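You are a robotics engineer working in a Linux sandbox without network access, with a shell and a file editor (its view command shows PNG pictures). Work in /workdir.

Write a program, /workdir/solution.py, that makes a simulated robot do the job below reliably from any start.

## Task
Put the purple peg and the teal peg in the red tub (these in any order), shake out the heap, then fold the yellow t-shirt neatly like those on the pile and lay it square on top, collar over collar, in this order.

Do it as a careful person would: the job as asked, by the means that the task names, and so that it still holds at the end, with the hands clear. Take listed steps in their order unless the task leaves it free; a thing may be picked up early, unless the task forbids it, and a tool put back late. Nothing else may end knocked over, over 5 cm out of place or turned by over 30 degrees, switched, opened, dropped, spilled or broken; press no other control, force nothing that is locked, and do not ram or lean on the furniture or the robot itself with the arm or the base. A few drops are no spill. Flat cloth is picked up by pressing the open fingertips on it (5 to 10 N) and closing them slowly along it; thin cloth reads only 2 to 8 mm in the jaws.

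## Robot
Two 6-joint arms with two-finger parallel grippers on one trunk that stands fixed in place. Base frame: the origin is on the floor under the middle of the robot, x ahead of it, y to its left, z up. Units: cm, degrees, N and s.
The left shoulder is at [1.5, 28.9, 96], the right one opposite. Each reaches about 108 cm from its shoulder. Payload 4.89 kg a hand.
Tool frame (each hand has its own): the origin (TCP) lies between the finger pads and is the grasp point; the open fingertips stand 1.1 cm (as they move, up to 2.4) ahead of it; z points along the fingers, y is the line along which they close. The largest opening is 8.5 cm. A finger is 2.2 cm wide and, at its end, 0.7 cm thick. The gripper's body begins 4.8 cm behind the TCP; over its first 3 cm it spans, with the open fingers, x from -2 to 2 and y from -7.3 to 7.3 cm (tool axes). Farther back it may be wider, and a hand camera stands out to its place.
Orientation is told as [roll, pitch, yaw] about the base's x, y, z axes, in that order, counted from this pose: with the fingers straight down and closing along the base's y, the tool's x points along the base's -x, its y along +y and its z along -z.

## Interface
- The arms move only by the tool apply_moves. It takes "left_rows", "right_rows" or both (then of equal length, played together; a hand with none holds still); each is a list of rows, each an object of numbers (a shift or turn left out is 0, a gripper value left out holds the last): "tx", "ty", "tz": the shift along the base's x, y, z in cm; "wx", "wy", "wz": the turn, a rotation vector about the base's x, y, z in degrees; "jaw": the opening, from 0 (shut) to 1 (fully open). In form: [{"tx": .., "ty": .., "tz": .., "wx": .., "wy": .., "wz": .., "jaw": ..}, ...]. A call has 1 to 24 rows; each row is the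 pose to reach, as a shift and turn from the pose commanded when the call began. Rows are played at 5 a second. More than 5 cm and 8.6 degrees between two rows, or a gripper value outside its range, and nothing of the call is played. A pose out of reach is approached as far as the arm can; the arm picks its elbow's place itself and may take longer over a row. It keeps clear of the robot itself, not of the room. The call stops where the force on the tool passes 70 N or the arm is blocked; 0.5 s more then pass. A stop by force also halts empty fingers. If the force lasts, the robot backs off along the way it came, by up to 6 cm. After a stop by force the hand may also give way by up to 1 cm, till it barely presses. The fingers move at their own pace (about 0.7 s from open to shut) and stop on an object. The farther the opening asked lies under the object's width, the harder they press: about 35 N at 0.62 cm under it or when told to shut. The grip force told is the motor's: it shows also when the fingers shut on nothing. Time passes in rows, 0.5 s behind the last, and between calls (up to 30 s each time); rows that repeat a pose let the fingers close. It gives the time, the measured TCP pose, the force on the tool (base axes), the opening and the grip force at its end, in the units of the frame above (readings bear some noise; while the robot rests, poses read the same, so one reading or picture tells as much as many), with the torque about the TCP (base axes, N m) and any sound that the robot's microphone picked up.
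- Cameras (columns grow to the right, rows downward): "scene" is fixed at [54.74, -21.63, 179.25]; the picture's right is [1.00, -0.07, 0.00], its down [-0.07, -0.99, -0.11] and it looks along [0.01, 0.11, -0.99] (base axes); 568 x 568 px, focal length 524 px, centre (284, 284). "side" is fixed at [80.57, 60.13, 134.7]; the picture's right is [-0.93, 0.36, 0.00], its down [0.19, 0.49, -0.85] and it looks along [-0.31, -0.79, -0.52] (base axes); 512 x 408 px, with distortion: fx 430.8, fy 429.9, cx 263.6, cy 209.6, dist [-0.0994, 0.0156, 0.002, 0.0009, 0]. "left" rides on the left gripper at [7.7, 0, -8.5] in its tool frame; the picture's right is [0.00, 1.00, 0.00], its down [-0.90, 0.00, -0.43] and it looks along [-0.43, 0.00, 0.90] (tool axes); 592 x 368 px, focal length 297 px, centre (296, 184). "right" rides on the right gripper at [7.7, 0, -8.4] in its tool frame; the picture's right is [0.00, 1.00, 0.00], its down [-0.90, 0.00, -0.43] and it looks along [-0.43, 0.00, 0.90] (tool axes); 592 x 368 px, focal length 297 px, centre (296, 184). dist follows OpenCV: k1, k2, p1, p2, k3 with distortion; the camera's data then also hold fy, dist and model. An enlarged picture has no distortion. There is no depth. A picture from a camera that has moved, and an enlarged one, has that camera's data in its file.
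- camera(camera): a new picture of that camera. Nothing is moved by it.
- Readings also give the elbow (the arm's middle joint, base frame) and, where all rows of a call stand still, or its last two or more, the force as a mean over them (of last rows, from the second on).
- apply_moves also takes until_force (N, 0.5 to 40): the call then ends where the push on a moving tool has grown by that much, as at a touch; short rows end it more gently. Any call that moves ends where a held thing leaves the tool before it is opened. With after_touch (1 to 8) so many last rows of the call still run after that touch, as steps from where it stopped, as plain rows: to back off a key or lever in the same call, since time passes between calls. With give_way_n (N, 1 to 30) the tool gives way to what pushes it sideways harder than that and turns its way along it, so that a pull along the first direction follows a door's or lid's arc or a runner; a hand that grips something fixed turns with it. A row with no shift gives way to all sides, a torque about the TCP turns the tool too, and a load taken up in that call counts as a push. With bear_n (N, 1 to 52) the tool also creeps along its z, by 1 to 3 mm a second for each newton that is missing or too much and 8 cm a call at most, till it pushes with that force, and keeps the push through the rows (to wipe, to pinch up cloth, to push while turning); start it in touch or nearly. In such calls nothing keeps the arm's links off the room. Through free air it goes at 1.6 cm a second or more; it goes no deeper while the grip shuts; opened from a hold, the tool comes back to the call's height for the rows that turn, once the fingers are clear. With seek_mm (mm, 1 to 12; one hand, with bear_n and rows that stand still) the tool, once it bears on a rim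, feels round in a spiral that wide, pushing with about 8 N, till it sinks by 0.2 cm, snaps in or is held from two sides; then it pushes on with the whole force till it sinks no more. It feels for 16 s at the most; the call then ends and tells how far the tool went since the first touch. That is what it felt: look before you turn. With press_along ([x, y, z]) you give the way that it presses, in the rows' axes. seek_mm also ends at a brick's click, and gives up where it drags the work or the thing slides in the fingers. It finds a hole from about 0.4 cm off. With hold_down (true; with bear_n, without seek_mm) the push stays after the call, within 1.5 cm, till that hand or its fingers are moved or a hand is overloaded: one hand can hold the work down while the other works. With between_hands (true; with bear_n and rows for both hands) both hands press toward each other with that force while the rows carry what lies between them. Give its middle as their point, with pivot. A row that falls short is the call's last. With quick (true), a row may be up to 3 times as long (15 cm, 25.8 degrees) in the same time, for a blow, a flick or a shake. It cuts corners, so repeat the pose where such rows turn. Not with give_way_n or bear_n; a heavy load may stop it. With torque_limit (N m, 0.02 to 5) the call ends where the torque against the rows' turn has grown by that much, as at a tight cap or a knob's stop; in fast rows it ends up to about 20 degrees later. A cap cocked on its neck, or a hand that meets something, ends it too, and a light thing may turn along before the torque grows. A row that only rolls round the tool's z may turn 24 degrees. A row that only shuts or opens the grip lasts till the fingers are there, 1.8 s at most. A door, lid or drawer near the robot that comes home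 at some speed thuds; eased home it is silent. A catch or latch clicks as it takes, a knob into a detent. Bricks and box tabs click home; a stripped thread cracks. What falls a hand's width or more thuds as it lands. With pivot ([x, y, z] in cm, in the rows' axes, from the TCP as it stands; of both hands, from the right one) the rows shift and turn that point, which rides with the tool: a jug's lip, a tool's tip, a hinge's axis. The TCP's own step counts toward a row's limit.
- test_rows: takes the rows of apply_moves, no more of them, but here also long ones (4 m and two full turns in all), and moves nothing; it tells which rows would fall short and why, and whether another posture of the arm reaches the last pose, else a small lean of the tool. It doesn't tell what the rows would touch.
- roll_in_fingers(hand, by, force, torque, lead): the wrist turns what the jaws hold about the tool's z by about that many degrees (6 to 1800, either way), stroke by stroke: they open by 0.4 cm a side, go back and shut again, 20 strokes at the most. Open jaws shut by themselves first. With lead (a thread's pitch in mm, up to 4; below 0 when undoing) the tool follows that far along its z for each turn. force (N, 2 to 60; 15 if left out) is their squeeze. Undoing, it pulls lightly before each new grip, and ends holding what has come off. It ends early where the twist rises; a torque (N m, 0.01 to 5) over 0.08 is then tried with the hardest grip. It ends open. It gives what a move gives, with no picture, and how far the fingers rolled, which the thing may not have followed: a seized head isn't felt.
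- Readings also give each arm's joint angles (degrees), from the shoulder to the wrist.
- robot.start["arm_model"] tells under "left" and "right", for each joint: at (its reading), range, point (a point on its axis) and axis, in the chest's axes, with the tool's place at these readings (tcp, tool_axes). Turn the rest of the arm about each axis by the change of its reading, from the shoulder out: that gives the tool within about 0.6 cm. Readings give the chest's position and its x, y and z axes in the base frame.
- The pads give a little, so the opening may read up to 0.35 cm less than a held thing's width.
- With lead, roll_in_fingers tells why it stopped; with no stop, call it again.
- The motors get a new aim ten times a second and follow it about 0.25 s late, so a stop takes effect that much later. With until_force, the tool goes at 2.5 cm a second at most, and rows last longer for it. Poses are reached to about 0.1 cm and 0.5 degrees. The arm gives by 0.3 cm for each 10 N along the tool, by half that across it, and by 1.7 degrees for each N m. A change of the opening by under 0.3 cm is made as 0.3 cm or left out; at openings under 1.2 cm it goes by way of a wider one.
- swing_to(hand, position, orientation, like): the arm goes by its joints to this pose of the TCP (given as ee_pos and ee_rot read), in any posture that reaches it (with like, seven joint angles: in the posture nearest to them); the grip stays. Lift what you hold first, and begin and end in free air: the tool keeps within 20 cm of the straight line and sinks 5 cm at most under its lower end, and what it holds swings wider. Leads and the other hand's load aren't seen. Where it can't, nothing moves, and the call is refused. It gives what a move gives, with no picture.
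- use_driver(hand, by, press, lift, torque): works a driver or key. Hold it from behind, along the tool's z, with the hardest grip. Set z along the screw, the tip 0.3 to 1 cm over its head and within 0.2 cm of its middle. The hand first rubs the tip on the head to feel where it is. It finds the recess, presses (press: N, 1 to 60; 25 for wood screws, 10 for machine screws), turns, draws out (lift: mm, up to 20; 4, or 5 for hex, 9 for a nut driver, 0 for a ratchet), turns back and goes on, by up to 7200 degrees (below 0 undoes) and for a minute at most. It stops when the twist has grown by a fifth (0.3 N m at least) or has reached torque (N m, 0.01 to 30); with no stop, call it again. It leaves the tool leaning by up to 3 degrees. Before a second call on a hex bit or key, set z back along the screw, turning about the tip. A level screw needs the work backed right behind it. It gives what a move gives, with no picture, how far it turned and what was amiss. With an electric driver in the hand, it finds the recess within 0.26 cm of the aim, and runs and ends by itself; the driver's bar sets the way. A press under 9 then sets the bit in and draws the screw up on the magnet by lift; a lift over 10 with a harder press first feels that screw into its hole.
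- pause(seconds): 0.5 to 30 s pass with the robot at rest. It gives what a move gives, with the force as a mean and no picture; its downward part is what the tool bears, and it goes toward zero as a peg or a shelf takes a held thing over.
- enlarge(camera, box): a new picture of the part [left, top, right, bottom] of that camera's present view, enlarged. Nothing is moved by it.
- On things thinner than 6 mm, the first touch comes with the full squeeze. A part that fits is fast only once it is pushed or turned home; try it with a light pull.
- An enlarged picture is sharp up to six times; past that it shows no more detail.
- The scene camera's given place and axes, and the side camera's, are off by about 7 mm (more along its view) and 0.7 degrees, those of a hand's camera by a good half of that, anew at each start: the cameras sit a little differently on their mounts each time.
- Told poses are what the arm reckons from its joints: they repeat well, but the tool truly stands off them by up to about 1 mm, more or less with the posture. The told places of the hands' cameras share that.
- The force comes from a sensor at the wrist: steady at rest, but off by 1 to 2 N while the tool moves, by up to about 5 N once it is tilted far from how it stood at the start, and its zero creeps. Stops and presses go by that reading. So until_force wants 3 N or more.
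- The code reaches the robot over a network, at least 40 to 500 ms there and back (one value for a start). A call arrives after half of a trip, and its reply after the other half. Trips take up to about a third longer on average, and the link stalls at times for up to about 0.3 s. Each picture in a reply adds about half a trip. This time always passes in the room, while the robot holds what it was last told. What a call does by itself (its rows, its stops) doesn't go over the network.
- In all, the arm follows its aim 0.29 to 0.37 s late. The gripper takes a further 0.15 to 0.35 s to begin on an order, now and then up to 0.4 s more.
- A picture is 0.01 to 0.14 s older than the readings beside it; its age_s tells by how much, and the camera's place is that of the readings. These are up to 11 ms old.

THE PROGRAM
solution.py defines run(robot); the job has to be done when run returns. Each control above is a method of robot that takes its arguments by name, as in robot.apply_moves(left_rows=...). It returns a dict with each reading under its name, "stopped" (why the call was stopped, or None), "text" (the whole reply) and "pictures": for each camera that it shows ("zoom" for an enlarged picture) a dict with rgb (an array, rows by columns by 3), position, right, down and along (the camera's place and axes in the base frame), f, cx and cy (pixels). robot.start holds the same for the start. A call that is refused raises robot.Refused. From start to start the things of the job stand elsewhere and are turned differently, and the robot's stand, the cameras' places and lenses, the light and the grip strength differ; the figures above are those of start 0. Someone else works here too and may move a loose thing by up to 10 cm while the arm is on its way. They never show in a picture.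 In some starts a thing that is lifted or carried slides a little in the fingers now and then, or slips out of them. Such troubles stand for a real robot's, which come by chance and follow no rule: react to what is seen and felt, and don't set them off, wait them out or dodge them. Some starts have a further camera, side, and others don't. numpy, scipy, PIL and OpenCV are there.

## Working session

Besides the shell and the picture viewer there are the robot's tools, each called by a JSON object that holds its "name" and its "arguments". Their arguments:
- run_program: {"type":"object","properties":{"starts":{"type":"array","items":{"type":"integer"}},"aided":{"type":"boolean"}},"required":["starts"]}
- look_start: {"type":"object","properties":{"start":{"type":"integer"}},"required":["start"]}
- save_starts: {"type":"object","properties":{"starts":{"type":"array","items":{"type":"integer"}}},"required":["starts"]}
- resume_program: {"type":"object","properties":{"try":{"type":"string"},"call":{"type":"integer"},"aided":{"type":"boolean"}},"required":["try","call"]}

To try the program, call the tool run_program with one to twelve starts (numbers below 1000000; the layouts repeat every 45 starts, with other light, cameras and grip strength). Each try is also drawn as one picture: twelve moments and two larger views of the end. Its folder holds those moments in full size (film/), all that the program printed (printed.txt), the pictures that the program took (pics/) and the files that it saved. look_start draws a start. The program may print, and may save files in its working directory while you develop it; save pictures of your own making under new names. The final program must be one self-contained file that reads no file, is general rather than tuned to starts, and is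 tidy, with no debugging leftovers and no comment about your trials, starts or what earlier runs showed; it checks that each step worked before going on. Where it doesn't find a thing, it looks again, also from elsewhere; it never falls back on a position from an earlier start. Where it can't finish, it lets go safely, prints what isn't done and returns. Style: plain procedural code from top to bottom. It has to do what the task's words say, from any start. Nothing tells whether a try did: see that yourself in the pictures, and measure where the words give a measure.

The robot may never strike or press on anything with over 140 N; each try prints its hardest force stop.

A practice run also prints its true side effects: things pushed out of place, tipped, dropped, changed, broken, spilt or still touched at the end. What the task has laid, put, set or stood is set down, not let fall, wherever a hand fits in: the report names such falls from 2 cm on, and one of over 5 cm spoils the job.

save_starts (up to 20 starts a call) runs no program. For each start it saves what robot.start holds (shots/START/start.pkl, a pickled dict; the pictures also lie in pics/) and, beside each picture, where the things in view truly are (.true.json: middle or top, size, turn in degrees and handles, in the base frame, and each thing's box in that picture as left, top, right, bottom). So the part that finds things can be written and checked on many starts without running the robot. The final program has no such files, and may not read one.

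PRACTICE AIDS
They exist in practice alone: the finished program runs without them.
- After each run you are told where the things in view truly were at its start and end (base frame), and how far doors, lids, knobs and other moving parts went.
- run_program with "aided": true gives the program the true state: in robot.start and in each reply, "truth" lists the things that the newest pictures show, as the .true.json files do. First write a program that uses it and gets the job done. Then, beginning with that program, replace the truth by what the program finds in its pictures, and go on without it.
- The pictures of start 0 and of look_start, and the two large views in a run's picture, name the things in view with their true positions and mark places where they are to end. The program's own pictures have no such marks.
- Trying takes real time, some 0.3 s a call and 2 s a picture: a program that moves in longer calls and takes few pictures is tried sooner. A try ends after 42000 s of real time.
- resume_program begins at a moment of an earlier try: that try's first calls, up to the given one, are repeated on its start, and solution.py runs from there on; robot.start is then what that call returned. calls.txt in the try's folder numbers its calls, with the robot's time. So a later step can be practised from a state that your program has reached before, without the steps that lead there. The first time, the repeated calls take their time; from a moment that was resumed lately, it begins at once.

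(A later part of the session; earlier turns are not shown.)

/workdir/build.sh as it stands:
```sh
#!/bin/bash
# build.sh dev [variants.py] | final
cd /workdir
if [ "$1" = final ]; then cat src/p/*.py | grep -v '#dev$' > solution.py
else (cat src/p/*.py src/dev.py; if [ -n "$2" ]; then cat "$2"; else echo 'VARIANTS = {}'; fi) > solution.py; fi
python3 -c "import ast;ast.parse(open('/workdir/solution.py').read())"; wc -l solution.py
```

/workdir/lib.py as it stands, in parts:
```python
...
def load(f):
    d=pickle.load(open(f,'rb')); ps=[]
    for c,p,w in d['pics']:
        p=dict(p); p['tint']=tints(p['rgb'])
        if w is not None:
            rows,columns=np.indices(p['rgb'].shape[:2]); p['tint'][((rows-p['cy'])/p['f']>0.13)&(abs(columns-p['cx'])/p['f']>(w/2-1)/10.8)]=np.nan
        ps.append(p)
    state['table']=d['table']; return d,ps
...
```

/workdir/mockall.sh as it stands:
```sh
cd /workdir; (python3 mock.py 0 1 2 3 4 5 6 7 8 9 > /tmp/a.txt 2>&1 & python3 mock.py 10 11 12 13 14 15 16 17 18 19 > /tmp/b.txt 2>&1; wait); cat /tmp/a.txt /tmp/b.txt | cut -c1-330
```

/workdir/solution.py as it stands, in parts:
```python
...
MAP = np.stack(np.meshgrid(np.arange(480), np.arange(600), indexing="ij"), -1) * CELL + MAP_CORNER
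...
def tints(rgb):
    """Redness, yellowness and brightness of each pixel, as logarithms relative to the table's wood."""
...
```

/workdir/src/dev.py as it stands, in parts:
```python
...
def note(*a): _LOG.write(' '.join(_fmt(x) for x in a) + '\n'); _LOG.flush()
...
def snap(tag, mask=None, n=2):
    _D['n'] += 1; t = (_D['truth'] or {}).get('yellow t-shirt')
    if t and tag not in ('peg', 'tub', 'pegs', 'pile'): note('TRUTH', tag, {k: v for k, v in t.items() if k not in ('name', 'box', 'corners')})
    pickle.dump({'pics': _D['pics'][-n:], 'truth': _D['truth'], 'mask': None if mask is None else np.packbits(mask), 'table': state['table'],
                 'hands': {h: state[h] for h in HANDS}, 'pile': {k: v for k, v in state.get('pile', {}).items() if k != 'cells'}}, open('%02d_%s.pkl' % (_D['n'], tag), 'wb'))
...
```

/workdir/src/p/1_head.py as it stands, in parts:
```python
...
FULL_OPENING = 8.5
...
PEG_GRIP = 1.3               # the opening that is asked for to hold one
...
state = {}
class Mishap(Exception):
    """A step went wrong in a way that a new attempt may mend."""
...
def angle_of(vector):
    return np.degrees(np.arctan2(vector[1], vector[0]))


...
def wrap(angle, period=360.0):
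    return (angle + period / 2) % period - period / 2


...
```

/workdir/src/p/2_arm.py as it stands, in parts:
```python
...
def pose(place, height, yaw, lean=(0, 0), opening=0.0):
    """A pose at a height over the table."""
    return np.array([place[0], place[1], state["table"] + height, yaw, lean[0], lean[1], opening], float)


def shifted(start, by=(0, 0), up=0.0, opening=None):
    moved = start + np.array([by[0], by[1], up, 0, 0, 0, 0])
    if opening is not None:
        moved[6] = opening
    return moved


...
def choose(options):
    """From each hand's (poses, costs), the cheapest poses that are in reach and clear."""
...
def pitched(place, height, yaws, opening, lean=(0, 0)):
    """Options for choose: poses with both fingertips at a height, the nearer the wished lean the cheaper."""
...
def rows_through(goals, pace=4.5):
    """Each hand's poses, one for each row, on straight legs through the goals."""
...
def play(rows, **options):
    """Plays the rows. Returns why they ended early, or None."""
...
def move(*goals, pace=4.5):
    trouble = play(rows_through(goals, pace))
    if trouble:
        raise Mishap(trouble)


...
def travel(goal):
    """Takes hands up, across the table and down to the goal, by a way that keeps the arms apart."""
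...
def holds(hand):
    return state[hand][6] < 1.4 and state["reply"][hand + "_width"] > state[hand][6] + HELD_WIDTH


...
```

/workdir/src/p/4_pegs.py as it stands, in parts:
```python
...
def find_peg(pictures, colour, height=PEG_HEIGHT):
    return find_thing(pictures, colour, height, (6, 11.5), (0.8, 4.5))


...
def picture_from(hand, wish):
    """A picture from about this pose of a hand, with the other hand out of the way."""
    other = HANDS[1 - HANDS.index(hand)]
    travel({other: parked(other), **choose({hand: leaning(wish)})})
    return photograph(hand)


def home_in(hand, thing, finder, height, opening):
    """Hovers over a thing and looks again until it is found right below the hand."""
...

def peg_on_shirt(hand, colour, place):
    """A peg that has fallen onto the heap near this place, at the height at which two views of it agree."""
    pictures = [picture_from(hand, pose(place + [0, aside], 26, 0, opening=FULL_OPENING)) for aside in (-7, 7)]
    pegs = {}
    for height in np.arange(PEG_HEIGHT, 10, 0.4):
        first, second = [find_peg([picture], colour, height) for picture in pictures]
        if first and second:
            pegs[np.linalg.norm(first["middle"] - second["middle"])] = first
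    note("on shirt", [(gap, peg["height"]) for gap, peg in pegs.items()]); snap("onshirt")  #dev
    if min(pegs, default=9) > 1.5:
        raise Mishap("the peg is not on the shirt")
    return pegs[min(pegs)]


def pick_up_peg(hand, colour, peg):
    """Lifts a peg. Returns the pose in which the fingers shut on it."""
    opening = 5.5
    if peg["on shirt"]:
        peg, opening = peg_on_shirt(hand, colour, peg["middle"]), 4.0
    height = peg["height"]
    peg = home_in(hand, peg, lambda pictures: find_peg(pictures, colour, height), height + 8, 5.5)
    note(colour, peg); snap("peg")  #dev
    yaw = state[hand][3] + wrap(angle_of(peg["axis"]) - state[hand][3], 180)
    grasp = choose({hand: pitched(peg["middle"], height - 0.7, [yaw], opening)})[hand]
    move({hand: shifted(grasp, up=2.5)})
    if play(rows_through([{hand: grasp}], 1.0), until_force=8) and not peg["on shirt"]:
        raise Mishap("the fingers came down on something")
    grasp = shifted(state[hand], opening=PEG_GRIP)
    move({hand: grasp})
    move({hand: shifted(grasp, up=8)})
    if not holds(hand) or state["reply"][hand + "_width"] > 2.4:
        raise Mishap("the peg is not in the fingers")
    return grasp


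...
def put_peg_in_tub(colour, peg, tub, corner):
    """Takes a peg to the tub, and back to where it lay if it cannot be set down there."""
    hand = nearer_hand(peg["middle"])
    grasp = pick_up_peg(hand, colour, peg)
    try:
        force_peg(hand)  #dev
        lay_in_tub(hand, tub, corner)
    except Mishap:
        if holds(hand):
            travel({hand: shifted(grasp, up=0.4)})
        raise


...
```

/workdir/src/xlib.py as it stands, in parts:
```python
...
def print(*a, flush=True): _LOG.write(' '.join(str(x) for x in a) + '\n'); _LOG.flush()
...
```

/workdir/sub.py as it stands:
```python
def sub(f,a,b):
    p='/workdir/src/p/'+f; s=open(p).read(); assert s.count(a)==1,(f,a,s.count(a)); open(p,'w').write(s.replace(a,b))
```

```bash
cd /workdir && cat runs/024_start665/log.txt | cut -c1-260 | grep -v '^ *t=' | head -70; python3 -c "
from PIL import Image
import glob
fs=sorted(glob.glob('runs/024_start665/pics/05[1-9]*.png'))[:6]
print(fs)
im=Image.new('RGB',(592*2,368*((len(fs)+1)//2)))
for i,f in enumerate(fs): im.paste(Image.open(f),(592*(i%2),368*(i//2)))
im.save('pics/m.png')"; grep -n "def let_go" -A22 src/p/5_cloth.py
```

```text
variant {ONLY_PEGS:1 MAX_CLOCK:130 PEG_TESTS:[None [0 0 20]]}
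  . brief<travel n7  clk 2.2 real 6 | [ 46.   16.  128.  -14.9   5.1  -1.8] F[ 0.3 -0.2 -0.9] w8.51 | [ 46.1 -24.  128.   15.    5.    1.9] F[ 0.2 -0.6 -0.4] w8.51  
table by sight 75.74
  . brief<travel n13  clk 7.5 real 29 | [ 52.   36.  113.8  -0.1  -0.1  -0.1] F[ 0.  -0.2 -0.3] w8.51 | [ 65.  -10.   79.7   0.2   0.2  -0.1] F[-0.5  0.   0.1] w0.00  
  . brief<feel n5 {until_force:4} clk 10.9 real 45 | [ 52.   36.  113.8   0.   -0.1  -0.1] F[ 0.2  0.1 -0.3] w8.51 | [ 65.  -10.   74.    0.2   0.1  -0.1] F[0.  0.1 1.2] w0.00 stopped in row 4 (right hand): the force on the tool changed by as much as was asked
  . brief<feel n2  clk 12 real 48 | [ 52.   36.  113.8  -0.1  -0.2  -0.1] F[0.5 0.  0. ] w8.51 | [ 65.  -10.   79.8  -0.2  -0.1   0.3] F[-0.1  0.1 -0.5] w0.00  
table by touch 73.96 [ 65. -10.]
TRUTH survey {centre:[80.9 3 77.2] top_z:85.1 own_corners:[[75.6 -2.9 74.1] [80.1 2.8 74.1] [91.3 -0.5 74.1] [71.6 4.5 74.1]] lies_open:0.2 neck:[88.4 7.3 74.5]}
  . brief<travel n15  clk 16.6 real 64 | [ 52.   36.  112.   -0.1  -0.1  -0.1] F[ 0.4  0.  -0.2] w8.51 | [ 69.7 -22.1  82.9  80.2  -0.3   0.1] F[-0.4  0.2  0.3] w5.57  
purple {middle:[ 70.7 -21.9] axis:<78.7> length:8.335 width:1.667 height:1 on shirt:False}
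  . brief<pick_up_peg n2  clk 18.1 real 70 | [ 52.   36.  112.    0.   -0.1  -0.1] F[-0.2  0.  -0.2] w8.51 | [ 70.7 -21.9  76.8  78.5  -0.3   0.1] F[-0.4  0.2  0. ] w5.57  
  . brief<pick_up_peg n3 {until_force:8} clk 19.8 real 74 | [ 52.   36.  112.    0.   -0.1  -0.1] F[ 0.2  0.2 -0.3] w8.51 | [ 70.6 -21.9  74.2  78.5  -0.3   0.1] F[0.1 0.  0.5] w5.57  
  . brief<pick_up_peg n1  clk 21.9 real 78 | [ 52.   36.  112.    0.   -0.1  -0.1] F[ 0.   0.2 -0.2] w8.51 | [ 70.6 -21.9  74.2  78.5  -0.3   0.1] F[0.1 0.1 0.3] w1.31  
  . brief<pick_up_peg n2  clk 23.1 real 82 | [ 52.   36.  112.   -0.1  -0.2  -0.1] F[ 0.2  0.1 -0.9] w8.51 | [ 70.6 -21.9  82.2  78.5  -0.3   0.1] F[-0.4 -0.1 -0.6] w1.31  
MISHAP the peg is not in the fingers
  . brief<let_go n1  clk 24.6 real 87 | [ 52.   36.  112.    0.   -0.1  -0.1] F[ 0.   0.1 -0.7] w8.51 | [ 70.6 -21.9  82.3  78.5  -0.3   0.1] F[ 0.   0.3 -0.2] w4.00  
  . brief<let_go n2  clk 25.8 real 90 | [ 52.   36.  112.   -0.1  -0.1  -0.1] F[-0.2  0.1 -0.5] w8.51 | [ 70.7 -21.9  88.9  78.5  -0.2   0. ] F[-0.1  0.1 -0.8] w4.00  
  . brief<travel n9  clk 28.5 real 98 | [ 48.5  -1.3 116.4 -33.2   7.4  -4.9] F[-0.1 -0.2 -1.1] w8.51 | [ 48.4 -17.6 116.4  32.7   7.5   4.9] F[ 0.6 -0.2 -0.3] w8.51  
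pegs [False False] {purple:{middle:[ 71.6 -16.3] axis:<79.4> length:8.001 width:2.258 height:1 on shirt:False} teal:{middle:[ 83.6 -28.4] axis:<135.0> length:6.01 width:1.237 height:1 on shirt:False}}
  . brief<travel n11  clk 32.3 real 110 | [ 52.   36.  112.   -0.1  -0.2  -0.1] F[-0.3 -0.2 -0.6] w8.51 | [ 71.6 -16.3  82.9  79.3  -0.1  -0.2] F[ 0.  -0.1  0.3] w5.50  
purple {middle:[ 72.7 -16.5] axis:<78.7> length:8.286 width:1.667 height:1 on shirt:False}
  . brief<pick_up_peg n2  clk 33.8 real 117 | [ 52.   36.  112.   -0.1  -0.2  -0.1] F[-0.3  0.4 -0.6] w8.51 | [ 72.7 -16.5  76.7  78.7  -0.1  -0.2] F[-0.4  0.1  0.2] w5.50  
  . brief<pick_up_peg n3 {until_force:8} clk 35.5 real 122 | [ 52.   36.  112.   -0.1  -0.2  -0.1] F[ 0.  -0.2 -0.8] w8.51 | [ 72.7 -16.5  74.2  78.7  -0.1  -0.2] F[-0.4  0.   0.3] w5.50  
  . brief<pick_up_peg n1  clk 37.3 real 128 | [ 52.   36.  112.   -0.1  -0.2  -0.1] F[-0.3  0.  -0.7] w8.51 | [ 72.7 -16.5  74.2  78.7  -0.   -0.1] F[-0.1  0.   0.2] w1.60  
  . brief<pick_up_peg n2  clk 38.4 real 132 | [ 52.   36.  112.   -0.1  -0.2  -0.1] F[ 0.   0.  -0.4] w8.51 | [ 72.6 -16.5  82.3  78.7  -0.1  -0.2] F[ 0.  -0.1 -1. ] w1.60  
  . brief<travel n19  clk 41.9 real 146 | [ 52.   36.  112.   -0.1  -0.2  -0.1] F[ 0.3  0.3 -0.7] w8.51 | [55.6 -1.9 94.  -7.4 -0.2  0.1] F[-0.2  0.  -0.3] w1.34 stopped in row 13 (right hand): the held thing left the tool; the commanded pose is now the measur
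MISHAP stopped in row 13 (right hand): the held thing left the tool; the commanded pose is now the measured one
  . brief<let_go n1  clk 43.5 real 151 | [ 52.   36.  112.   -0.1  -0.2  -0.1] F[ 0.4  0.3 -0.6] w8.51 | [55.6 -1.9 94.  -7.4 -0.2  0. ] F[ 0.1 -0.1 -0.5] w4.03  
  . brief<let_go n1  clk 44.4 real 153 | [ 52.   36.  112.   -0.1  -0.2  -0.1] F[ 0.   0.4 -0.8] w8.51 | [55.6 -1.9 94.  -7.4 -0.2  0. ] F[ 0.2 -0.1 -0.7] w4.03  
  . brief<travel n8  clk 47.7 real 161 | [ 49.    0.4 116.4 -33.2   7.6  -5. ] F[ 0.   0.1 -0.8] w8.51 | [ 49.  -15.8 116.4  33.1   7.7   5. ] F[-0.2 -0.1 -0.1] w8.51  
pegs [False False] {purple:{middle:[60. -4.] axis:<180.0> length:8 width:1.5 height:1 on shirt:False} teal:{middle:[ 83.5 -28.4] axis:<135.0> length:6.187 width:1.237 height:1 on shirt:False}}
  . brief<travel n10  clk 52.2 real 178 | [ 52.   35.9 111.9   0.   -0.1  -0.1] F[-0.3 -0.1 -0.9] w8.51 | [60.  -4.  83.  -0.1 -0.1 -0.1] F[-0.3  0.3  0. ] w5.50  
purple {middle:[60.9 -4. ] axis:<180.0> length:8.25 width:1.5 height:1 on shirt:False}
  . brief<pick_up_peg n2  clk 53.7 real 184 | [ 51.9  35.9 111.9   0.   -0.1  -0.1] F[-0.1  0.1 -0.6] w8.51 | [60.9 -4.1 76.8 -0.1 -0.1 -0.2] F[-0.2  0.6  0.3] w5.50  
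  . brief<pick_up_peg n3 {until_force:8} clk 55.6 real 190 | [ 52.   36.  111.9   0.   -0.1  -0.1] F[-0.1 -0.2 -0.6] w8.51 | [60.9 -4.  74.3 -0.1 -0.1 -0.1] F[-0.2  0.   0.1] w5.50  
  . brief<pick_up_peg n1  clk 57.7 real 199 | [ 52.   36.  111.9   0.   -0.1  -0.1] F[-0.2  0.  -0.7] w8.51 | [60.9 -4.  74.3 -0.1 -0.1 -0.1] F[-0.3  0.2  0.4] w1.63  
  . brief<pick_up_peg n2  clk 58.9 real 204 | [ 52.   35.9 111.9   0.   -0.1  -0.1] F[ 0.  -0.2 -0.6] w8.51 | [60.9 -4.  82.3 -0.1 -0.1 -0.1] F[ 0.3  0.1 -0.3] w1.63  
  . brief<travel n7  clk 61.2 real 216 | [ 52.   36.  111.9   0.   -0.1  -0.1] F[ 0.1  0.  -0.7] w8.51 | [80.4  2.1 89.  19.9  0.1  0. ] F[ 0.   0.2 -0.3] w1.60  
  . brief<force_peg n1  clk 62.2 real 224 | [ 52.   35.9 112.    0.   -0.1  -0.1] F[ 0.   0.4 -0.5] w8.51 | [80.4  2.1 86.  19.8  0.2  0.1] F[-0.3  0.2 -0.3] w1.60  
  . brief<force_peg n1  clk 63.5 real 246 | [ 52.   36.  111.9   0.   -0.1  -0.1] F[ 0.   0.1 -0.8] w8.51 | [80.4  2.1 86.  19.8  0.2  0.1] F[-0.1 -0.1 -0.2] w4.00  
MISHAP forced peg on heap
  . brief<let_go n1  clk 64.5 real 258 | [ 52.   36.  111.9   0.   -0.1  -0.1] F[ 0.3  0.  -0.5] w8.51 | [80.4  2.1 89.  19.8  0.2  0.1] F[-0.1 -0.2 -0.9] w4.00  
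  . brief<travel n11  clk 67.5 real 267 | [ 46.1   3.4 116.3 -33.    7.6  -4.8] F[ 0.5 -0.3 -1. ] w8.51 | [ 46.1 -12.9 116.4  32.8   7.7   4.8] F[ 0.3 -0.1 -0.8] w8.51  
pegs [False False] {purple:{middle:[85.4  4.6] axis:<21.0> length:11.42 width:2.064 height:1 on shirt:True} teal:{middle:[ 83.4 -28.4] axis:<140.2> length:6.146 width:1.216 height:1 on shirt:False}}
  . brief<travel n10  clk 72.1 real 282 | [ 85.4  -2.4 100.   -0.1  10.   -4.9] F[ 0.5  0.2 -1.1] w8.51 | [ 52.  -36.1 112.    0.1   0.   -0.2] F[-0.1  0.1  0. ] w8.51  
  . brief<travel n4  clk 74 real 288 | [ 85.3  11.6 100.2  -0.2   0.2  -0.2] F[ 0.1  0.1 -0.2] w8.51 | [ 52.  -36.1 112.    0.1   0.   -0.2] F[-0.3  0.1  0.3] w8.51  
on shirt []
TRUTH onshirt {centre:[80.7 3 76.8] top_z:83 own_corners:[[75.6 -2.9 74.1] [80.1 2.8 74.1] [91.3 -0.5 74.1] [71.6 4.5 74.1]] lies_open:0.21 neck:[88.4 7.3 74.5]}
MISHAP the peg is not on the shirt
  . brief<let_go n1  clk 78.2 real 300 | [ 85.4  11.5 100.   -0.2   0.1  -0.1] F[ 0.2  0.2 -0.5] w8.51 | [ 52.  -36.  112.    0.1   0.   -0.2] F[ 0.1  0.2 -0.2] w8.51  
  . brief<travel n9  clk 80.8 real 308 | [ 52.4   5.6 116.3 -33.2   7.6  -5. ] F[ 0.5 -0.1 -0.8] w8.51 | [ 52.5 -10.7 116.4  33.    7.5   4.8] F[ 0.6 -0.6  0. ] w8.51  
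pegs [False False] {purple:{middle:[84.1  1.4] axis:<12.5> length:10.79 width:2.332 height:1 on shirt:True} teal:{middle:[ 83.7 -28.6] axis:<139.4> length:6.427 width:1.247 height:1 on shirt:False}}
  . brief<travel n9  clk 85.1 real 320 | [ 84.1  -5.6 100.1   0.   10.  -10.2] F[ 0.9  0.1 -1.1] w8.51 | [ 51.9 -35.9 112.    0.1  -0.1  -0.3] F[-0.2 -0.4 -0.3] w8.51  
  . brief<travel n4  clk 87.8 real 327 | [ 84.1   8.3 100.   -0.1  -0.   -0.1] F[ 0.1  0.  -0.7] w8.51 | [ 52.  -36.  112.    0.1  -0.1  -0.2] F[-0.5 -0.1 -0.3] w8.51  
on shirt []
TRUTH onshirt {centre:[80.7 3 76.8] top_z:83 own_corners:[[75.6 -2.9 74.1] [80.1 2.8 74.1] [91.3 -0.5 74.1] [71.6 4.5 74.1]] lies_open:0.21 neck:[88.4 7.3 74.5]}
MISHAP the peg is not on the shirt
  . brief<let_go n1  clk 92.6 real 341 | [ 84.1   8.3 100.   -0.1  -0.   -0.1] F[ 0.1  0.4 -0.2] w8.51 | [ 51.9 -36.  112.    0.1  -0.1  -0.2] F[0.1 0.2 0.1] w8.51  
  . brief<travel n9  clk 95.2 real 348 | [ 52.1   4.8 116.4 -33.    7.9  -4.9] F[ 0.5  0.  -1.1] w8.51 | [ 52.2 -11.5 116.3  32.8   7.6   4.8] F[ 0.3 -0.7 -0.2] w8.51  
pegs [False False] {purple:{middle:[84.1  1.4] axis:<12.8> length:10.74 width:2.338 height:1 on shirt:True} teal:{middle:[ 83.7 -28.6] axis:<139.4> length:6.047 width:1.22 height:1 on shirt:False}}
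  . brief<travel n9  clk 99.5 real 361 | [ 84.1  -5.5 100.   -0.1   9.8 -10.1] F[ 0.5  0.1 -1.2] w8.51 | [ 51.9 -36.1 112.    0.1   0.   -0.2] F[-0.5 -0.1  0.2] w8.51  
  . brief<travel n4  clk 101.6 real 368 | [ 84.    8.4 100.1  -0.2  -0.1   0. ] F[-0.2 -0.1 -0.5] w8.51 | [ 52.  -36.  112.    0.2   0.1  -0.2] F[-0.2  0.   0.1] w8.51  
on shirt []
TRUTH onshirt {centre:[80.7 3 76.8] top_z:83 own_corners:[[75.6 -2.9 74.1] [80.1 2.8 74.1] [91.3 -0.5 74.1] [71.6 4.5 74.1]] lies_open:0.21 neck:[88.4 7.3 74.5]}
MISHAP the peg is not on the shirt
  . brief<let_go n1  clk 105.8 real 382 | [ 84.1   8.4 100.   -0.2  -0.1   0.1] F[ 0.1  0.3 -0.5] w8.51 | [ 51.9 -36.1 112.    0.1   0.1  -0.2] F[-0.4  0.2  0. ] w8.51  
  . brief<travel n9  clk 108.4 real 390 | [ 52.2   4.7 116.4 -33.    7.9  -5. ] F[ 0.4 -0.1 -0.8] w8.51 | [ 52.2 -11.5 116.3  32.9   7.7   4.5] F[ 0.7 -0.7 -0.1] w8.51  
pegs [False False] {purple:{middle:[84.1  1.5] axis:<11.8> length:10.74 width:2.386 height:1 on shirt:True} teal:{middle:[ 84.4 -29. ] axis:<139.4> length:7.24 width:1.546 height:1 on shirt:False}}
  . brief<travel n9  clk 112.7 real 401 | [ 84.   -5.5 100.1  -0.1   9.9 -10.2] F[ 0.2  0.4 -1. ] w8.51 | [ 52.  -36.  112.    0.1   0.2  -0.2] F[-0.5 -0.2 -0.1] w8.51  
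  . brief<travel n4  clk 115.4 real 409 | [ 84.    8.5 100.1  -0.2  -0.1  -0.1] F[ 0.  -0.1 -0.3] w8.51 | [ 52.  -36.1 112.    0.1   0.2  -0.2] F[-0.2 -0.2 -0.2] w8.51  
['runs/024_start665/pics/051_left.png', 'runs/024_start665/pics/052_right.png', 'runs/024_start665/pics/055_left.png', 'runs/024_start665/pics/057_left.png']
57:def let_go():
58-    """Lowers whatever the hands hold to the table, opens them and lifts them clear."""
59-    holding = [hand for hand in HANDS if holds(hand)]
60-    if any(state[hand][2] > state["table"] + 18 for hand in holding):
61-        for hand in HANDS:
62-            if hand not in holding:
63-                play(rows_through([{hand: shifted(state[hand], up=3)}, {hand: parked(hand)}]))
64-        room = np.minimum(state["room"], 16) - 0.15 * np.linalg.norm(MAP - [70, -5], axis=-1)
65-        state["shirt"] = MAP.reshape(-1, 2)[room.argmax()]
66-        across = state["shirt"] - np.mean([state[hand][:2] for hand in holding], 0)
67-        over = {hand: shifted(state[hand], across) for hand in holding}
68-        play(rows_through(with_leans([over, lowered(over, 10)]), 3.0))
69-    if any(state[hand][2] > state["table"] + 3 for hand in holding):
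70-        play(rows_through(with_leans([lowered({hand: state[hand] for hand in holding}, 2)]), 1.0), until_force=5)
71-    shut = [hand for hand in HANDS if state[hand][6] < 1.4]
72-    if shut:
73-        play(rows_through([{hand: shifted(state[hand], opening=4.0) for hand in shut}]))
74-    play(rows_through([raised({hand: state[hand] for hand in HANDS})]))
75-
76-
77-def persist(step, *arguments):
78-    """Runs a step that begins with a look at the shirt, and runs it again after a missed pinch."""
79-    for _ in range(2):
```

View /workdir/pics/m.png

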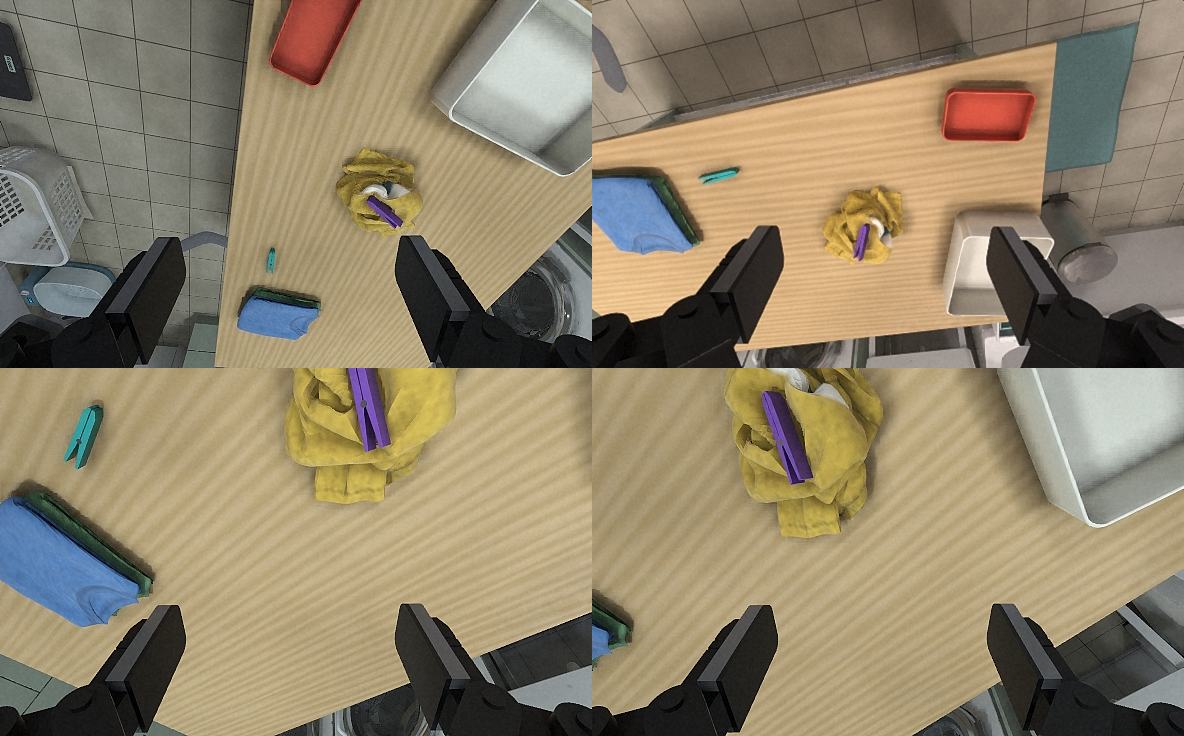

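```bash
cd /workdir && grep -v "brief" runs/024_start674/log.txt | cut -c1-220 | head -30; cat > /tmp/e.py <<'EOF'
from sub import sub
sub('4_pegs.py', '''    pictures = [picture_from(hand, pose(place + [0, aside], 26, 0, opening=FULL_OPENING)) for aside in (-7, 7)]
''', '''    pictures = [picture_from(hand, pose(place + [-8, aside], 32, 0, opening=FULL_OPENING)) for aside in (-8, 8)]
''')
sub('4_pegs.py', '''    opening = 5.5
    if peg["on shirt"]:
        peg, opening = peg_on_shirt(hand, colour, peg["middle"]), 4.0
    height = peg["height"]
    peg = home_in(hand, peg, lambda pictures: find_peg(pictures, colour, height), height + 8, 5.5)
    note(colour, peg); snap("peg")  #dev
    yaw = state[hand][3] + wrap(angle_of(peg["axis"]) - state[hand][3], 180)
    grasp = choose({hand: pitched(peg["middle"], height - 0.7, [yaw], opening)})[hand]
    move({hand: shifted(grasp, up=2.5)})
    if play(rows_through([{hand: grasp}], 1.0), until_force=8) and not peg["on shirt"]:
        raise Mishap("the fingers came down on something")
    grasp = shifted(state[hand], opening=PEG_GRIP)
    move({hand: grasp})
    move({hand: shifted(grasp, up=8)})
    if not holds(hand) or state["reply"][hand + "_width"] > 2.4:
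''', '''    if not peg["on shirt"]:
        peg = home_in_on_peg(hand, colour, peg)
    on_shirt = peg["on shirt"]
    if on_shirt:
        peg = home_in_on_peg(hand, colour, peg_on_shirt(hand, colour, peg["middle"]))
    note(colour, peg); snap("peg")  #dev
    yaw = state[hand][3] + wrap(angle_of(peg["axis"]) - state[hand][3], 180)
    grasp = choose({hand: pitched(peg["middle"], peg["height"] - 0.7, [yaw], 4.0 if on_shirt else 5.5)})[hand]
    move({hand: shifted(grasp, up=2.5)})
    if play(rows_through([{hand: grasp}], 1.0), until_force=8) and not on_shirt:
        raise Mishap("the fingers came down on something")
    grasp = shifted(state[hand], opening=PEG_GRIP)
    play(rows_through([{hand: grasp}]))
    move({hand: shifted(grasp, up=8)})
    if not holds(hand) or state["reply"][hand + "_width"] > (1.9 if on_shirt else 2.4):
''')
sub('4_pegs.py', '''def peg_on_shirt(hand, colour, place):
''', '''def home_in_on_peg(hand, colour, peg):
    return home_in(hand, peg, lambda pictures: find_peg(pictures, colour, peg["height"]), peg["height"] + 8, 5.5)


def peg_on_shirt(hand, colour, place):
''')
sub('4_pegs.py', '''            travel({hand: shifted(grasp, up=0.4)})
''', '''            travel({hand: shifted(grasp, up=2.5)})
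            play(rows_through([{hand: shifted(grasp, up=0.3)}], 1.0), until_force=5)
''')
EOF
PYTHONPATH=/workdir python3 /tmp/e.py && ./build.sh dev && time ./mockall.sh
```

```text
variant {ONLY_PEGS:1 MAX_CLOCK:130 PEG_TESTS:[None [-7 0 70]]}
table by sight 76.27
table by touch 74.01 [ 60.8 -15.5]
TRUTH survey {centre:[80.9 -11.1 77.2] top_z:85.1 own_corners:[[75.6 -17.1 74.1] [80.1 -11.3 74.1] [91.3 -14.6 74.1] [71.6 -9.6 74.1]] lies_open:0.2 neck:[88.4 -6.8 74.5]}
purple {middle:[ 68.8 -33.2] axis:<74.1> length:8.345 width:1.717 height:1 on shirt:False}
MISHAP the peg is not in the fingers
pegs [False False] {purple:{middle:[ 73.8 -39.1] axis:<79.4> length:7.986 width:2.104 height:1 on shirt:False} teal:{middle:[ 82.8 -41.9] axis:<12.1> length:7.246 width:1.816 height:1 on shirt:False}}
purple {middle:[ 74.7 -38.8] axis:<78.7> length:8.531 width:1.667 height:1 on shirt:False}
tub {middle:[49.3 -4.6] axis:<167.2> length:14.97 width:8.976 height:2.6 on shirt:False}
teal {middle:[ 84.3 -41.6] axis:<11.3> length:8.335 width:1.618 height:1 on shirt:False}
MISHAP forced peg on heap
pegs [True False] {purple:{middle:[51.5 -3.1] axis:<169.4> length:8.431 width:2.795 height:1 on shirt:False} teal:{middle:[ 72.8 -12.3] axis:<64.7> length:7.943 width:1.712 height:1 on shirt:True}}
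on shirt [[0.3405 1] [0.1615 1.4] [0.05833 1.8] [0.1268 2.2] [0.2651 2.6] [0.4514 3] [0.6362 3.4] [0.7801 3.8] [0.9015 4.2] [1.141 4.6] [1.12 5] [1.408 5.4] [1.56 5.8] [1.667 6.2] [1.865 6.6] [2.087 7] [2.157 7.4] [2.398
TRUTH onshirt {centre:[80.8 -11.1 77.1] top_z:85 own_corners:[[75.6 -17.1 74.1] [80.1 -11.3 74.1] [91.3 -14.6 74.1] [71.6 -9.6 74.1]] lies_open:0.2 neck:[88.4 -6.8 74.5]}
teal {middle:[ 73.  -11.9] axis:<69.4> length:8.749 width:1.726 height:1.8 on shirt:True}
MISHAP stopped in row 1 (right hand): the held thing left the tool; the commanded pose is now the measured one
pegs [True False] {purple:{middle:[50.7 -3.6] axis:<166.0> length:8.671 width:2.183 height:1 on shirt:False} teal:{middle:[ 73.1 -12. ] axis:<62.1> length:8.513 width:1.586 height:1 on shirt:False}}
teal {middle:[ 72.6 -11.9] axis:<64.4> length:9.178 width:2.04 height:1 on shirt:True}
MISHAP a thing is no longer where it was seen
pegs [True False] {purple:{middle:[50.7 -3.6] axis:<166.0> length:8.731 width:2.122 height:1 on shirt:False} teal:{middle:[ 74.6 -15.1] axis:<45.0> length:8.485 width:1.768 height:1 on shirt:True}}
on shirt [[1.885 1] [1.737 1.4] [1.541 1.8] [1.352 2.2] [1.194 2.6] [0.9505 3] [0.8644 3.4] [0.6606 3.8] [0.4504 4.2] [0.2648 4.6] [0.1286 5] [0.02724 5.4] [0.2487 5.8] [0.4035 6.2] [0.6254 6.6] [0.824 7] [0.9539 7.4] [1
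TRUTH onshirt {centre:[71.4 -11 76.3] top_z:80.7 own_corners:[[60.9 -11.3 75.4] [60.2 -13.8 74.2] [65.1 -7.3 74.1] [70.1 -10.4 77.1]] lies_open:0.18 neck:[68 -5.6 77.1]}
TROUBLE dev clock Traceback (most recent call last):
  File "solution.py", line 1561, in run
    put_pegs_in_tub(pictures)
    ~~~~~~~~~~~~~~~^^^^^^^^^^
  File "solution.py", line 1668, in put_pegs_in_tub
    return _pp(pictures)
  File "solution.py", line 874, in put_pegs_in_tub
    put_peg_in_tub(colour, pegs[colour], tub, 1 if colour == "purple" else -1)
1674 solution.py
start 0 sim 252 cpu 13.5 stage 9 {('lay_in_tub', 0): [0.0, 0.0, 1.6]}
start 1 sim 255 cpu 13.5 stage 9 {('lay_in_tub', 0): [0.0, 0.0, 1.6]}
start 2 sim 254 cpu 12.1 stage 9 {('lay_in_tub', 0): [0.0, 0.0, 1.6]}
start 3 sim 255 cpu 11.6 stage 9 {('lay_in_tub', 0): [0.0, 0.0, 1.6]}
start 4 sim 262 cpu 12.6 stage 9 {('lay_in_tub', 0): [0.0, 0.0, 1.6]}
start 5 sim 253 cpu 11.9 stage 9 {('lay_in_tub', 0): [0.0, 0.0, 1.6]}
start 6 sim 252 cpu 13.9 stage 9 {('lay_in_tub', 0): [0.0, 0.0, 1.6]}
start 7 sim 257 cpu 13.3 stage 9 {('lay_in_tub', 0): [0.0, 0.0, 1.6]}
start 8 sim 257 cpu 11.9 stage 9 {('lay_in_tub', 0): [0.0, 0.0, 1.6]}
start 9 sim 259 cpu 12.1 stage 9 {('lay_in_tub', 0): [0.0, 0.0, 1.6]}
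start 10 sim 257 cpu 13.6 stage 9 {('lay_in_tub', 0): [0.0, 0.0, 1.6], ('shake_by_hem', 1): [0.0, 3.5, 0.0], ('pinch', 2): [0.0, 0.0, 1.1], ('pinch', 3): [0.0, 0.0, 1.1]}
start 11 sim 259 cpu 13.5 stage 9 {('lay_in_tub', 0): [0.0, 0.0, 1.6]}
start 12 sim 255 cpu 12.6 stage 9 {('lay_in_tub', 0): [0.0, 0.0, 1.6]}
start 13 sim 253 cpu 11.5 stage 9 {('lay_in_tub', 0): [0.0, 0.0, 1.6]}
start 14 sim 252 cpu 12.5 stage 9 {('lay_in_tub', 0): [0.0, 0.0, 1.6]}
start 15 sim 260 cpu 11.4 stage 9 {('feel', 0): [0.0, 0.0, 1.2], ('lay_in_tub', 0): [0.0, 0.0, 1.6]}
start 16 sim 260 cpu 12.1 stage 9 {('lay_in_tub', 0): [0.0, 0.0, 1.6]}
start 17 sim 254 cpu 12.1 stage 9 {('lay_in_tub', 0): [0.0, 0.0, 1.6]}
start 18 sim 257 cpu 14.0 stage 9 {('lay_in_tub', 0): [0.0, 0.0, 1.6]}
start 19 sim 257 cpu 13.2 stage 9 {('lay_in_tub', 0): [0.0, 0.0, 1.6]}
real	2m12.125s
user	4m12.113s
sys	0m3.918s
```

```bash
cd /workdir && cat lib.py | head -50; grep -n "def coloured" -A32 src/p/3_see.py; grep -n "def photograph" -A25 src/p/3_see.py
```

```text
import os,glob,pickle,numpy as np,cv2
os.makedirs('/tmp/mk/y_start0',exist_ok=True); os.chdir('/tmp/mk/y_start0'); exec(open('/workdir/solution.py').read()); os.chdir('/workdir')
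note=lambda *a:None
def load(f):
    d=pickle.load(open(f,'rb')); ps=[]
    for c,p,w in d['pics']:
        p=dict(p); p['tint']=tints(p['rgb'])
        if w is not None:
            rows,columns=np.indices(p['rgb'].shape[:2]); p['tint'][((rows-p['cy'])/p['f']>0.13)&(abs(columns-p['cx'])/p['f']>(w/2-1)/10.8)]=np.nan
        ps.append(p)
    state['table']=d['table']; return d,ps
def last(run,n,tag): return sorted(glob.glob(f'/workdir/runs/{run}_start{n}/*_{tag}.pkl'))[-1]
def setup(run,n): d,ps=load(last(run,n,'survey')); map_table(ps); return d,ps
14:def coloured(tint, colour):
15-    red, yellow, bright = np.moveaxis(tint, -1, 0)
16-    if colour == "wood":
17-        return (abs(red) < 0.16) & (yellow > -0.115) & (yellow < 0.25) & (bright > -0.9)
18-    if colour == "yellow":
19-        return (abs(red) < 0.25) & (yellow >= np.clip(0.15 - 0.4 * bright, 0.15, 0.25)) & (bright > -1.8)
20-    if colour == "red":
21-        return (red > 0.36) & (yellow > -0.4) & (bright > -2.2)
22-    if colour == "purple":
23-        return (red > 0.0) & (yellow < -0.62) & (bright > -1.8)
24-    if colour == "teal":
25-        return (red < -0.68) & (yellow > -0.48) & (bright > -1.0)
26-    if colour == "blue":
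27-        return (red < -0.28) & (yellow < -0.42) & (bright > -1.3)
28-    return (abs(red) < 0.3) & (yellow < -0.15) & (bright > -0.3)
29-
30-
31-def photograph(hand):
32-    """A picture from a hand's camera, with its tints. The part that the fingers may hide is blanked."""
33-    picture = dict(state["robot"].camera(camera=hand)["pictures"][hand])
34-    keep(hand, picture)  #dev
35-    picture["tint"] = tints(picture["rgb"])
36-    rows, columns = np.indices(picture["rgb"].shape[:2])
37-    between_fingers = (state["reply"][hand + "_width"] / 2 - 1.0) / 10.8
38-    low = (rows - picture["cy"]) / picture["f"] > 0.13
39-    picture["tint"][low & (abs(columns - picture["cx"]) / picture["f"] > between_fingers)] = np.nan
40-    return picture
41-
42-
43-def from_above(picture, height, every=1):
44-    """The picture's tints on the map, for things at this height over the table. Unseen cells are NaN."""
45-    places = MAP[::every, ::every]
46-    rays = np.dstack([places, np.full(places.shape[:2], state["table"] + height)]) - picture["position"]
31:def photograph(hand):
32-    """A picture from a hand's camera, with its tints. The part that the fingers may hide is blanked."""
33-    picture = dict(state["robot"].camera(camera=hand)["pictures"][hand])
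34-    keep(hand, picture)  #dev
35-    picture["tint"] = tints(picture["rgb"])
36-    rows, columns = np.indices(picture["rgb"].shape[:2])
37-    between_fingers = (state["reply"][hand + "_width"] / 2 - 1.0) / 10.8
38-    low = (rows - picture["cy"]) / picture["f"] > 0.13
39-    picture["tint"][low & (abs(columns - picture["cx"]) / picture["f"] > between_fingers)] = np.nan
40-    return picture
41-
42-
43-def from_above(picture, height, every=1):
44-    """The picture's tints on the map, for things at this height over the table. Unseen cells are NaN."""
45-    places = MAP[::every, ::every]
46-    rays = np.dstack([places, np.full(places.shape[:2], state["table"] + height)]) - picture["position"]
47-    right, down, depth = np.moveaxis(rays @ np.column_stack([picture[axis] for axis in ("right", "down", "along")]), -1, 0)
48-    scale = picture["f"] / np.maximum(depth, 1e-3)
49-    columns, rows = np.clip(picture["cx"] + right * scale, -9, 9999), np.clip(picture["cy"] + down * scale, -9, 9999)
50-    return cv2.remap(picture["tint"], columns.astype(np.float32), rows.astype(np.float32), cv2.INTER_LINEAR,
51-                     borderValue=(np.nan,) * 3)
52-
53-
54-def blurred(layer, radius):
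55-    return cv2.GaussianBlur(layer.astype(np.float32), (0, 0), radius / CELL)
56-
```

```bash
cd /workdir && sed -n 1,60p replay.py; ls runs | tail -20
```

```text
"""replay.py RUN START: runs the dev build on the recorded pictures with an ideal arm; writes /tmp/rp/RUN_startN/log.txt and snaps"""
import sys,os,glob,json,numpy as np,cv2,re
from scipy.spatial.transform import Rotation as Rot
D=np.diag([-1.,1,-1]); HN=('left','right')
class Refused(Exception): pass
class End(Exception): pass
def pic(f):
    j=json.load(open(f[:-4]+'.json')); p={k:(np.array(v) if isinstance(v,list) else v) for k,v in j.items()}; p['rgb']=np.ascontiguousarray(cv2.imread(f)[:,:,::-1]); return p
class R:
    Refused=Refused
    def __init__(s,d,g):
        s.g=g; fs=sorted(glob.glob(d+'/pics/*.png')); s.pics=[f for f in fs if not os.path.basename(f).startswith('000')]
        s.calls=[l.split() for l in open(d+'/calls.txt') if l[0].isdigit()]; s.n=0; s.p={}; s.w={h:8.5 for h in HN}; s.t=0
        ps={os.path.basename(f)[4:-4]:pic(f) for f in fs if os.path.basename(f).startswith('000')}
        for h in HN:
            p=ps[h]; Rr=np.column_stack([-.903*p['down']-.43*p['along'],p['right'],-.43*p['down']+.903*p['along']]); Rr=Rot.from_matrix(Rr).as_matrix()
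            s.p[h]=(p['position']-Rr@[7.7,0,-8.45],Rr)
        s.start=s.rep(); s.start['pictures']=ps
    def rep(s,stopped=None):
        r={'clock':round(s.t,1),'text':'','stopped':stopped,'pictures':{}}
        for h in HN:
            r[h+'_ee_pos']=s.p[h][0].tolist(); r[h+'_ee_rot']=Rot.from_matrix(s.p[h][1]@D).as_euler('xyz',degrees=True).tolist(); r[h+'_width']=s.w[h]; r[h+'_contact_force']=[0,0,0]; r[h+'_finger_force']=0
        return r
    def tip(s,h): return s.p[h][0]+2.4*s.p[h][1][:,2]
    def names(s):
        f=sys._getframe(); o=[]
        while f: o.append(f.f_code.co_name); f=f.f_back
        return o
    def apply_moves(s,until_force=None,quick=False,**k):
        base=dict(s.p); stopped=None; k={h:k[h+'_rows'] for h in HN if h+'_rows' in k}; nm=s.names(); s.n+=1
        if s.n<=len(s.calls): s.t=float(s.calls[s.n-1][1])
        for i in range(len(next(iter(k.values())))):
            for h,rows in k.items():
                w=rows[i]; p=base[h][0]+[w['tx'],w['ty'],w['tz']]; Rr=Rot.from_rotvec(np.radians([w['wx'],w['wy'],w['wz']])).as_matrix()@base[h][1]
                s.p[h]=(p,Rr); t=s.tip(h); fl=78.2 if 'study_pile' in nm else 74
                if 'feel' in nm and until_force and t[2]<fl: s.p[h]=(p+[0,0,fl-t[2]],Rr); stopped='touch'
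                if 'jaw' in w: j=w['jaw']*8.5; s.w[h]=j if j>1.35 else 1.64 if 'put_peg_in_tub' in nm else .4
            if until_force==3 and np.linalg.norm(s.tip('left')-s.tip('right'))>(29.5 if 'shake_by_hem' in nm else 41): stopped='taut'
            if stopped: break
        if s.n in s.stops: stopped='forced stop'
        s.g['note']('   call',s.n)
        return s.rep(stopped)
    def camera(s,camera):
        if not s.pics: raise End()
        k=[i for i,f in enumerate(s.pics) if f.endswith(camera+'.png')][0]; f=s.pics.pop(k); p=pic(f); t,Rr=s.p[camera]
        n=[int(c[0]) for c in s.calls if c[3]=='camera'][s.k]; s.k+=1
        s.g['note']('   camera',os.path.basename(f),'call',s.n+1,'was',n,'off',round(float(np.linalg.norm(t+Rr@[7.7,0,-8.45]-p['position'])),1),'skipped',k); s.n=n
        r=s.rep(); r['pictures']={camera:p}; return r
SKIP={'023':{618:61,35:46,39:45,43:45}}
def replay(run,no,stops=(),src=None,hook=None):
    d=f'/tmp/rp/{run}_start{no}'; os.makedirs(d,exist_ok=True); os.chdir(d); os.system('rm -f *'); g={}
    exec(compile(src or ''.join(open(f).read() for f in sorted(glob.glob('/workdir/src/p/*.py'))+['/workdir/src/dev.py'])+'\nVARIANTS={}\nSHOTS=()\nMAX_CLOCK=1e9','solution.py','exec'),g)
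    r=R(f'/workdir/runs/{run}_start{no}',g); r.k=0; r.stops=stops
    if int(no) in SKIP.get(run,{}):
        def skip(pictures):
            k=SKIP[run][int(no)]; cams=[int(c[0]) for c in r.calls if c[3]=='camera']
            while cams[r.k]<=k: r.pics.pop(0); r.k+=1
            r.n=k
        g['put_pegs_in_tub']=skip
    if hook: hook(g,r)
022_start573
022_start574
023_start35
023_start36
023_start37
023_start38
023_start39
023_start40
023_start41
023_start42
023_start43
023_start44
023_start596
023_start618
024_start36
024_start665
024_start667
024_start668
024_start669
024_start674
```

```bash
cd /workdir && cat > /tmp/chk.py <<'EOF'
exec(open('/workdir/lib.py').read())
import json
def pic(f):
    j=json.load(open(f[:-4]+'.json')); p={k:(np.array(v) if isinstance(v,list) else v) for k,v in j.items()}; p['rgb']=np.ascontiguousarray(cv2.imread(f)[:,:,::-1]); p['tint']=tints(p['rgb']); return p
state['table']=74.0; state['top']=np.ones(MAP.shape[:2],bool)
for d in sorted(glob.glob('/workdir/runs/023_start*')+glob.glob('/workdir/runs/022_start*')):
    out=[]
    for f in sorted(glob.glob(d+'/pics/0[0-4]*.png')):
        if os.path.basename(f).startswith('000'): continue
        j=json.load(open(f[:-4]+'.json'))
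        if not 91<j['position'][2]<96: continue
        p=pic(f)
        for c in ('purple','teal'):
            t=find_peg([p],c)
            if t is not None and np.linalg.norm(t['middle']-p['position'][:2])<11: out.append((os.path.basename(f)[:3],c[0],bool(t['on shirt'])))
    print(os.path.basename(d),out,flush=True)
EOF
time python3 /tmp/chk.py; ./build.sh final; grep -c '#dev' solution.py; python3 -m pyflakes solution.py 2>&1 | head; rm -rf bak/p_025; cp -r src/p bak/p_025
```

```text
022_start543 [('010', 'p', False), ('026', 't', False)]
022_start545 [('010', 'p', False), ('026', 't', False)]
022_start547 [('010', 'p', False), ('025', 'p', False), ('042', 'p', False)]
022_start551 [('010', 'p', False), ('026', 't', False)]
022_start552 [('010', 'p', False), ('027', 't', False)]
022_start553 [('010', 'p', False), ('025', 'p', False), ('043', 't', False)]
022_start565 [('010', 'p', False), ('026', 't', False), ('042', 't', False)]
022_start569 [('010', 'p', False), ('027', 't', False)]
022_start570 [('010', 'p', False), ('026', 't', False)]
022_start572 [('010', 'p', False), ('026', 't', False)]
022_start573 [('010', 'p', False), ('025', 'p', False), ('042', 't', False)]
022_start574 [('010', 'p', False), ('027', 't', False), ('043', 't', False)]
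023_start35 [('010', 'p', False), ('026', 't', False), ('042', 't', False)]
023_start36 [('010', 'p', False), ('012', 'p', False), ('032', 't', False)]
023_start37 [('010', 'p', False), ('026', 't', False)]
023_start38 [('010', 'p', False), ('026', 't', False)]
023_start39 [('010', 'p', False), ('025', 'p', False), ('040', 't', False)]
023_start40 [('010', 'p', False), ('025', 't', False)]
023_start41 [('010', 'p', False), ('025', 't', False)]
023_start42 [('010', 'p', False), ('025', 't', False)]
023_start43 [('010', 'p', False), ('025', 't', False), ('041', 't', False)]
023_start44 [('010', 'p', False), ('027', 't', False)]
023_start596 [('010', 'p', False), ('025', 't', False)]
023_start618 [('013', 'p', False), ('028', 'p', False), ('044', 't', False)]
1524 solution.py
0
python3.13: No module named pyflakes
real	0m9.160s
user	0m7.802s
sys	0m1.558s
```

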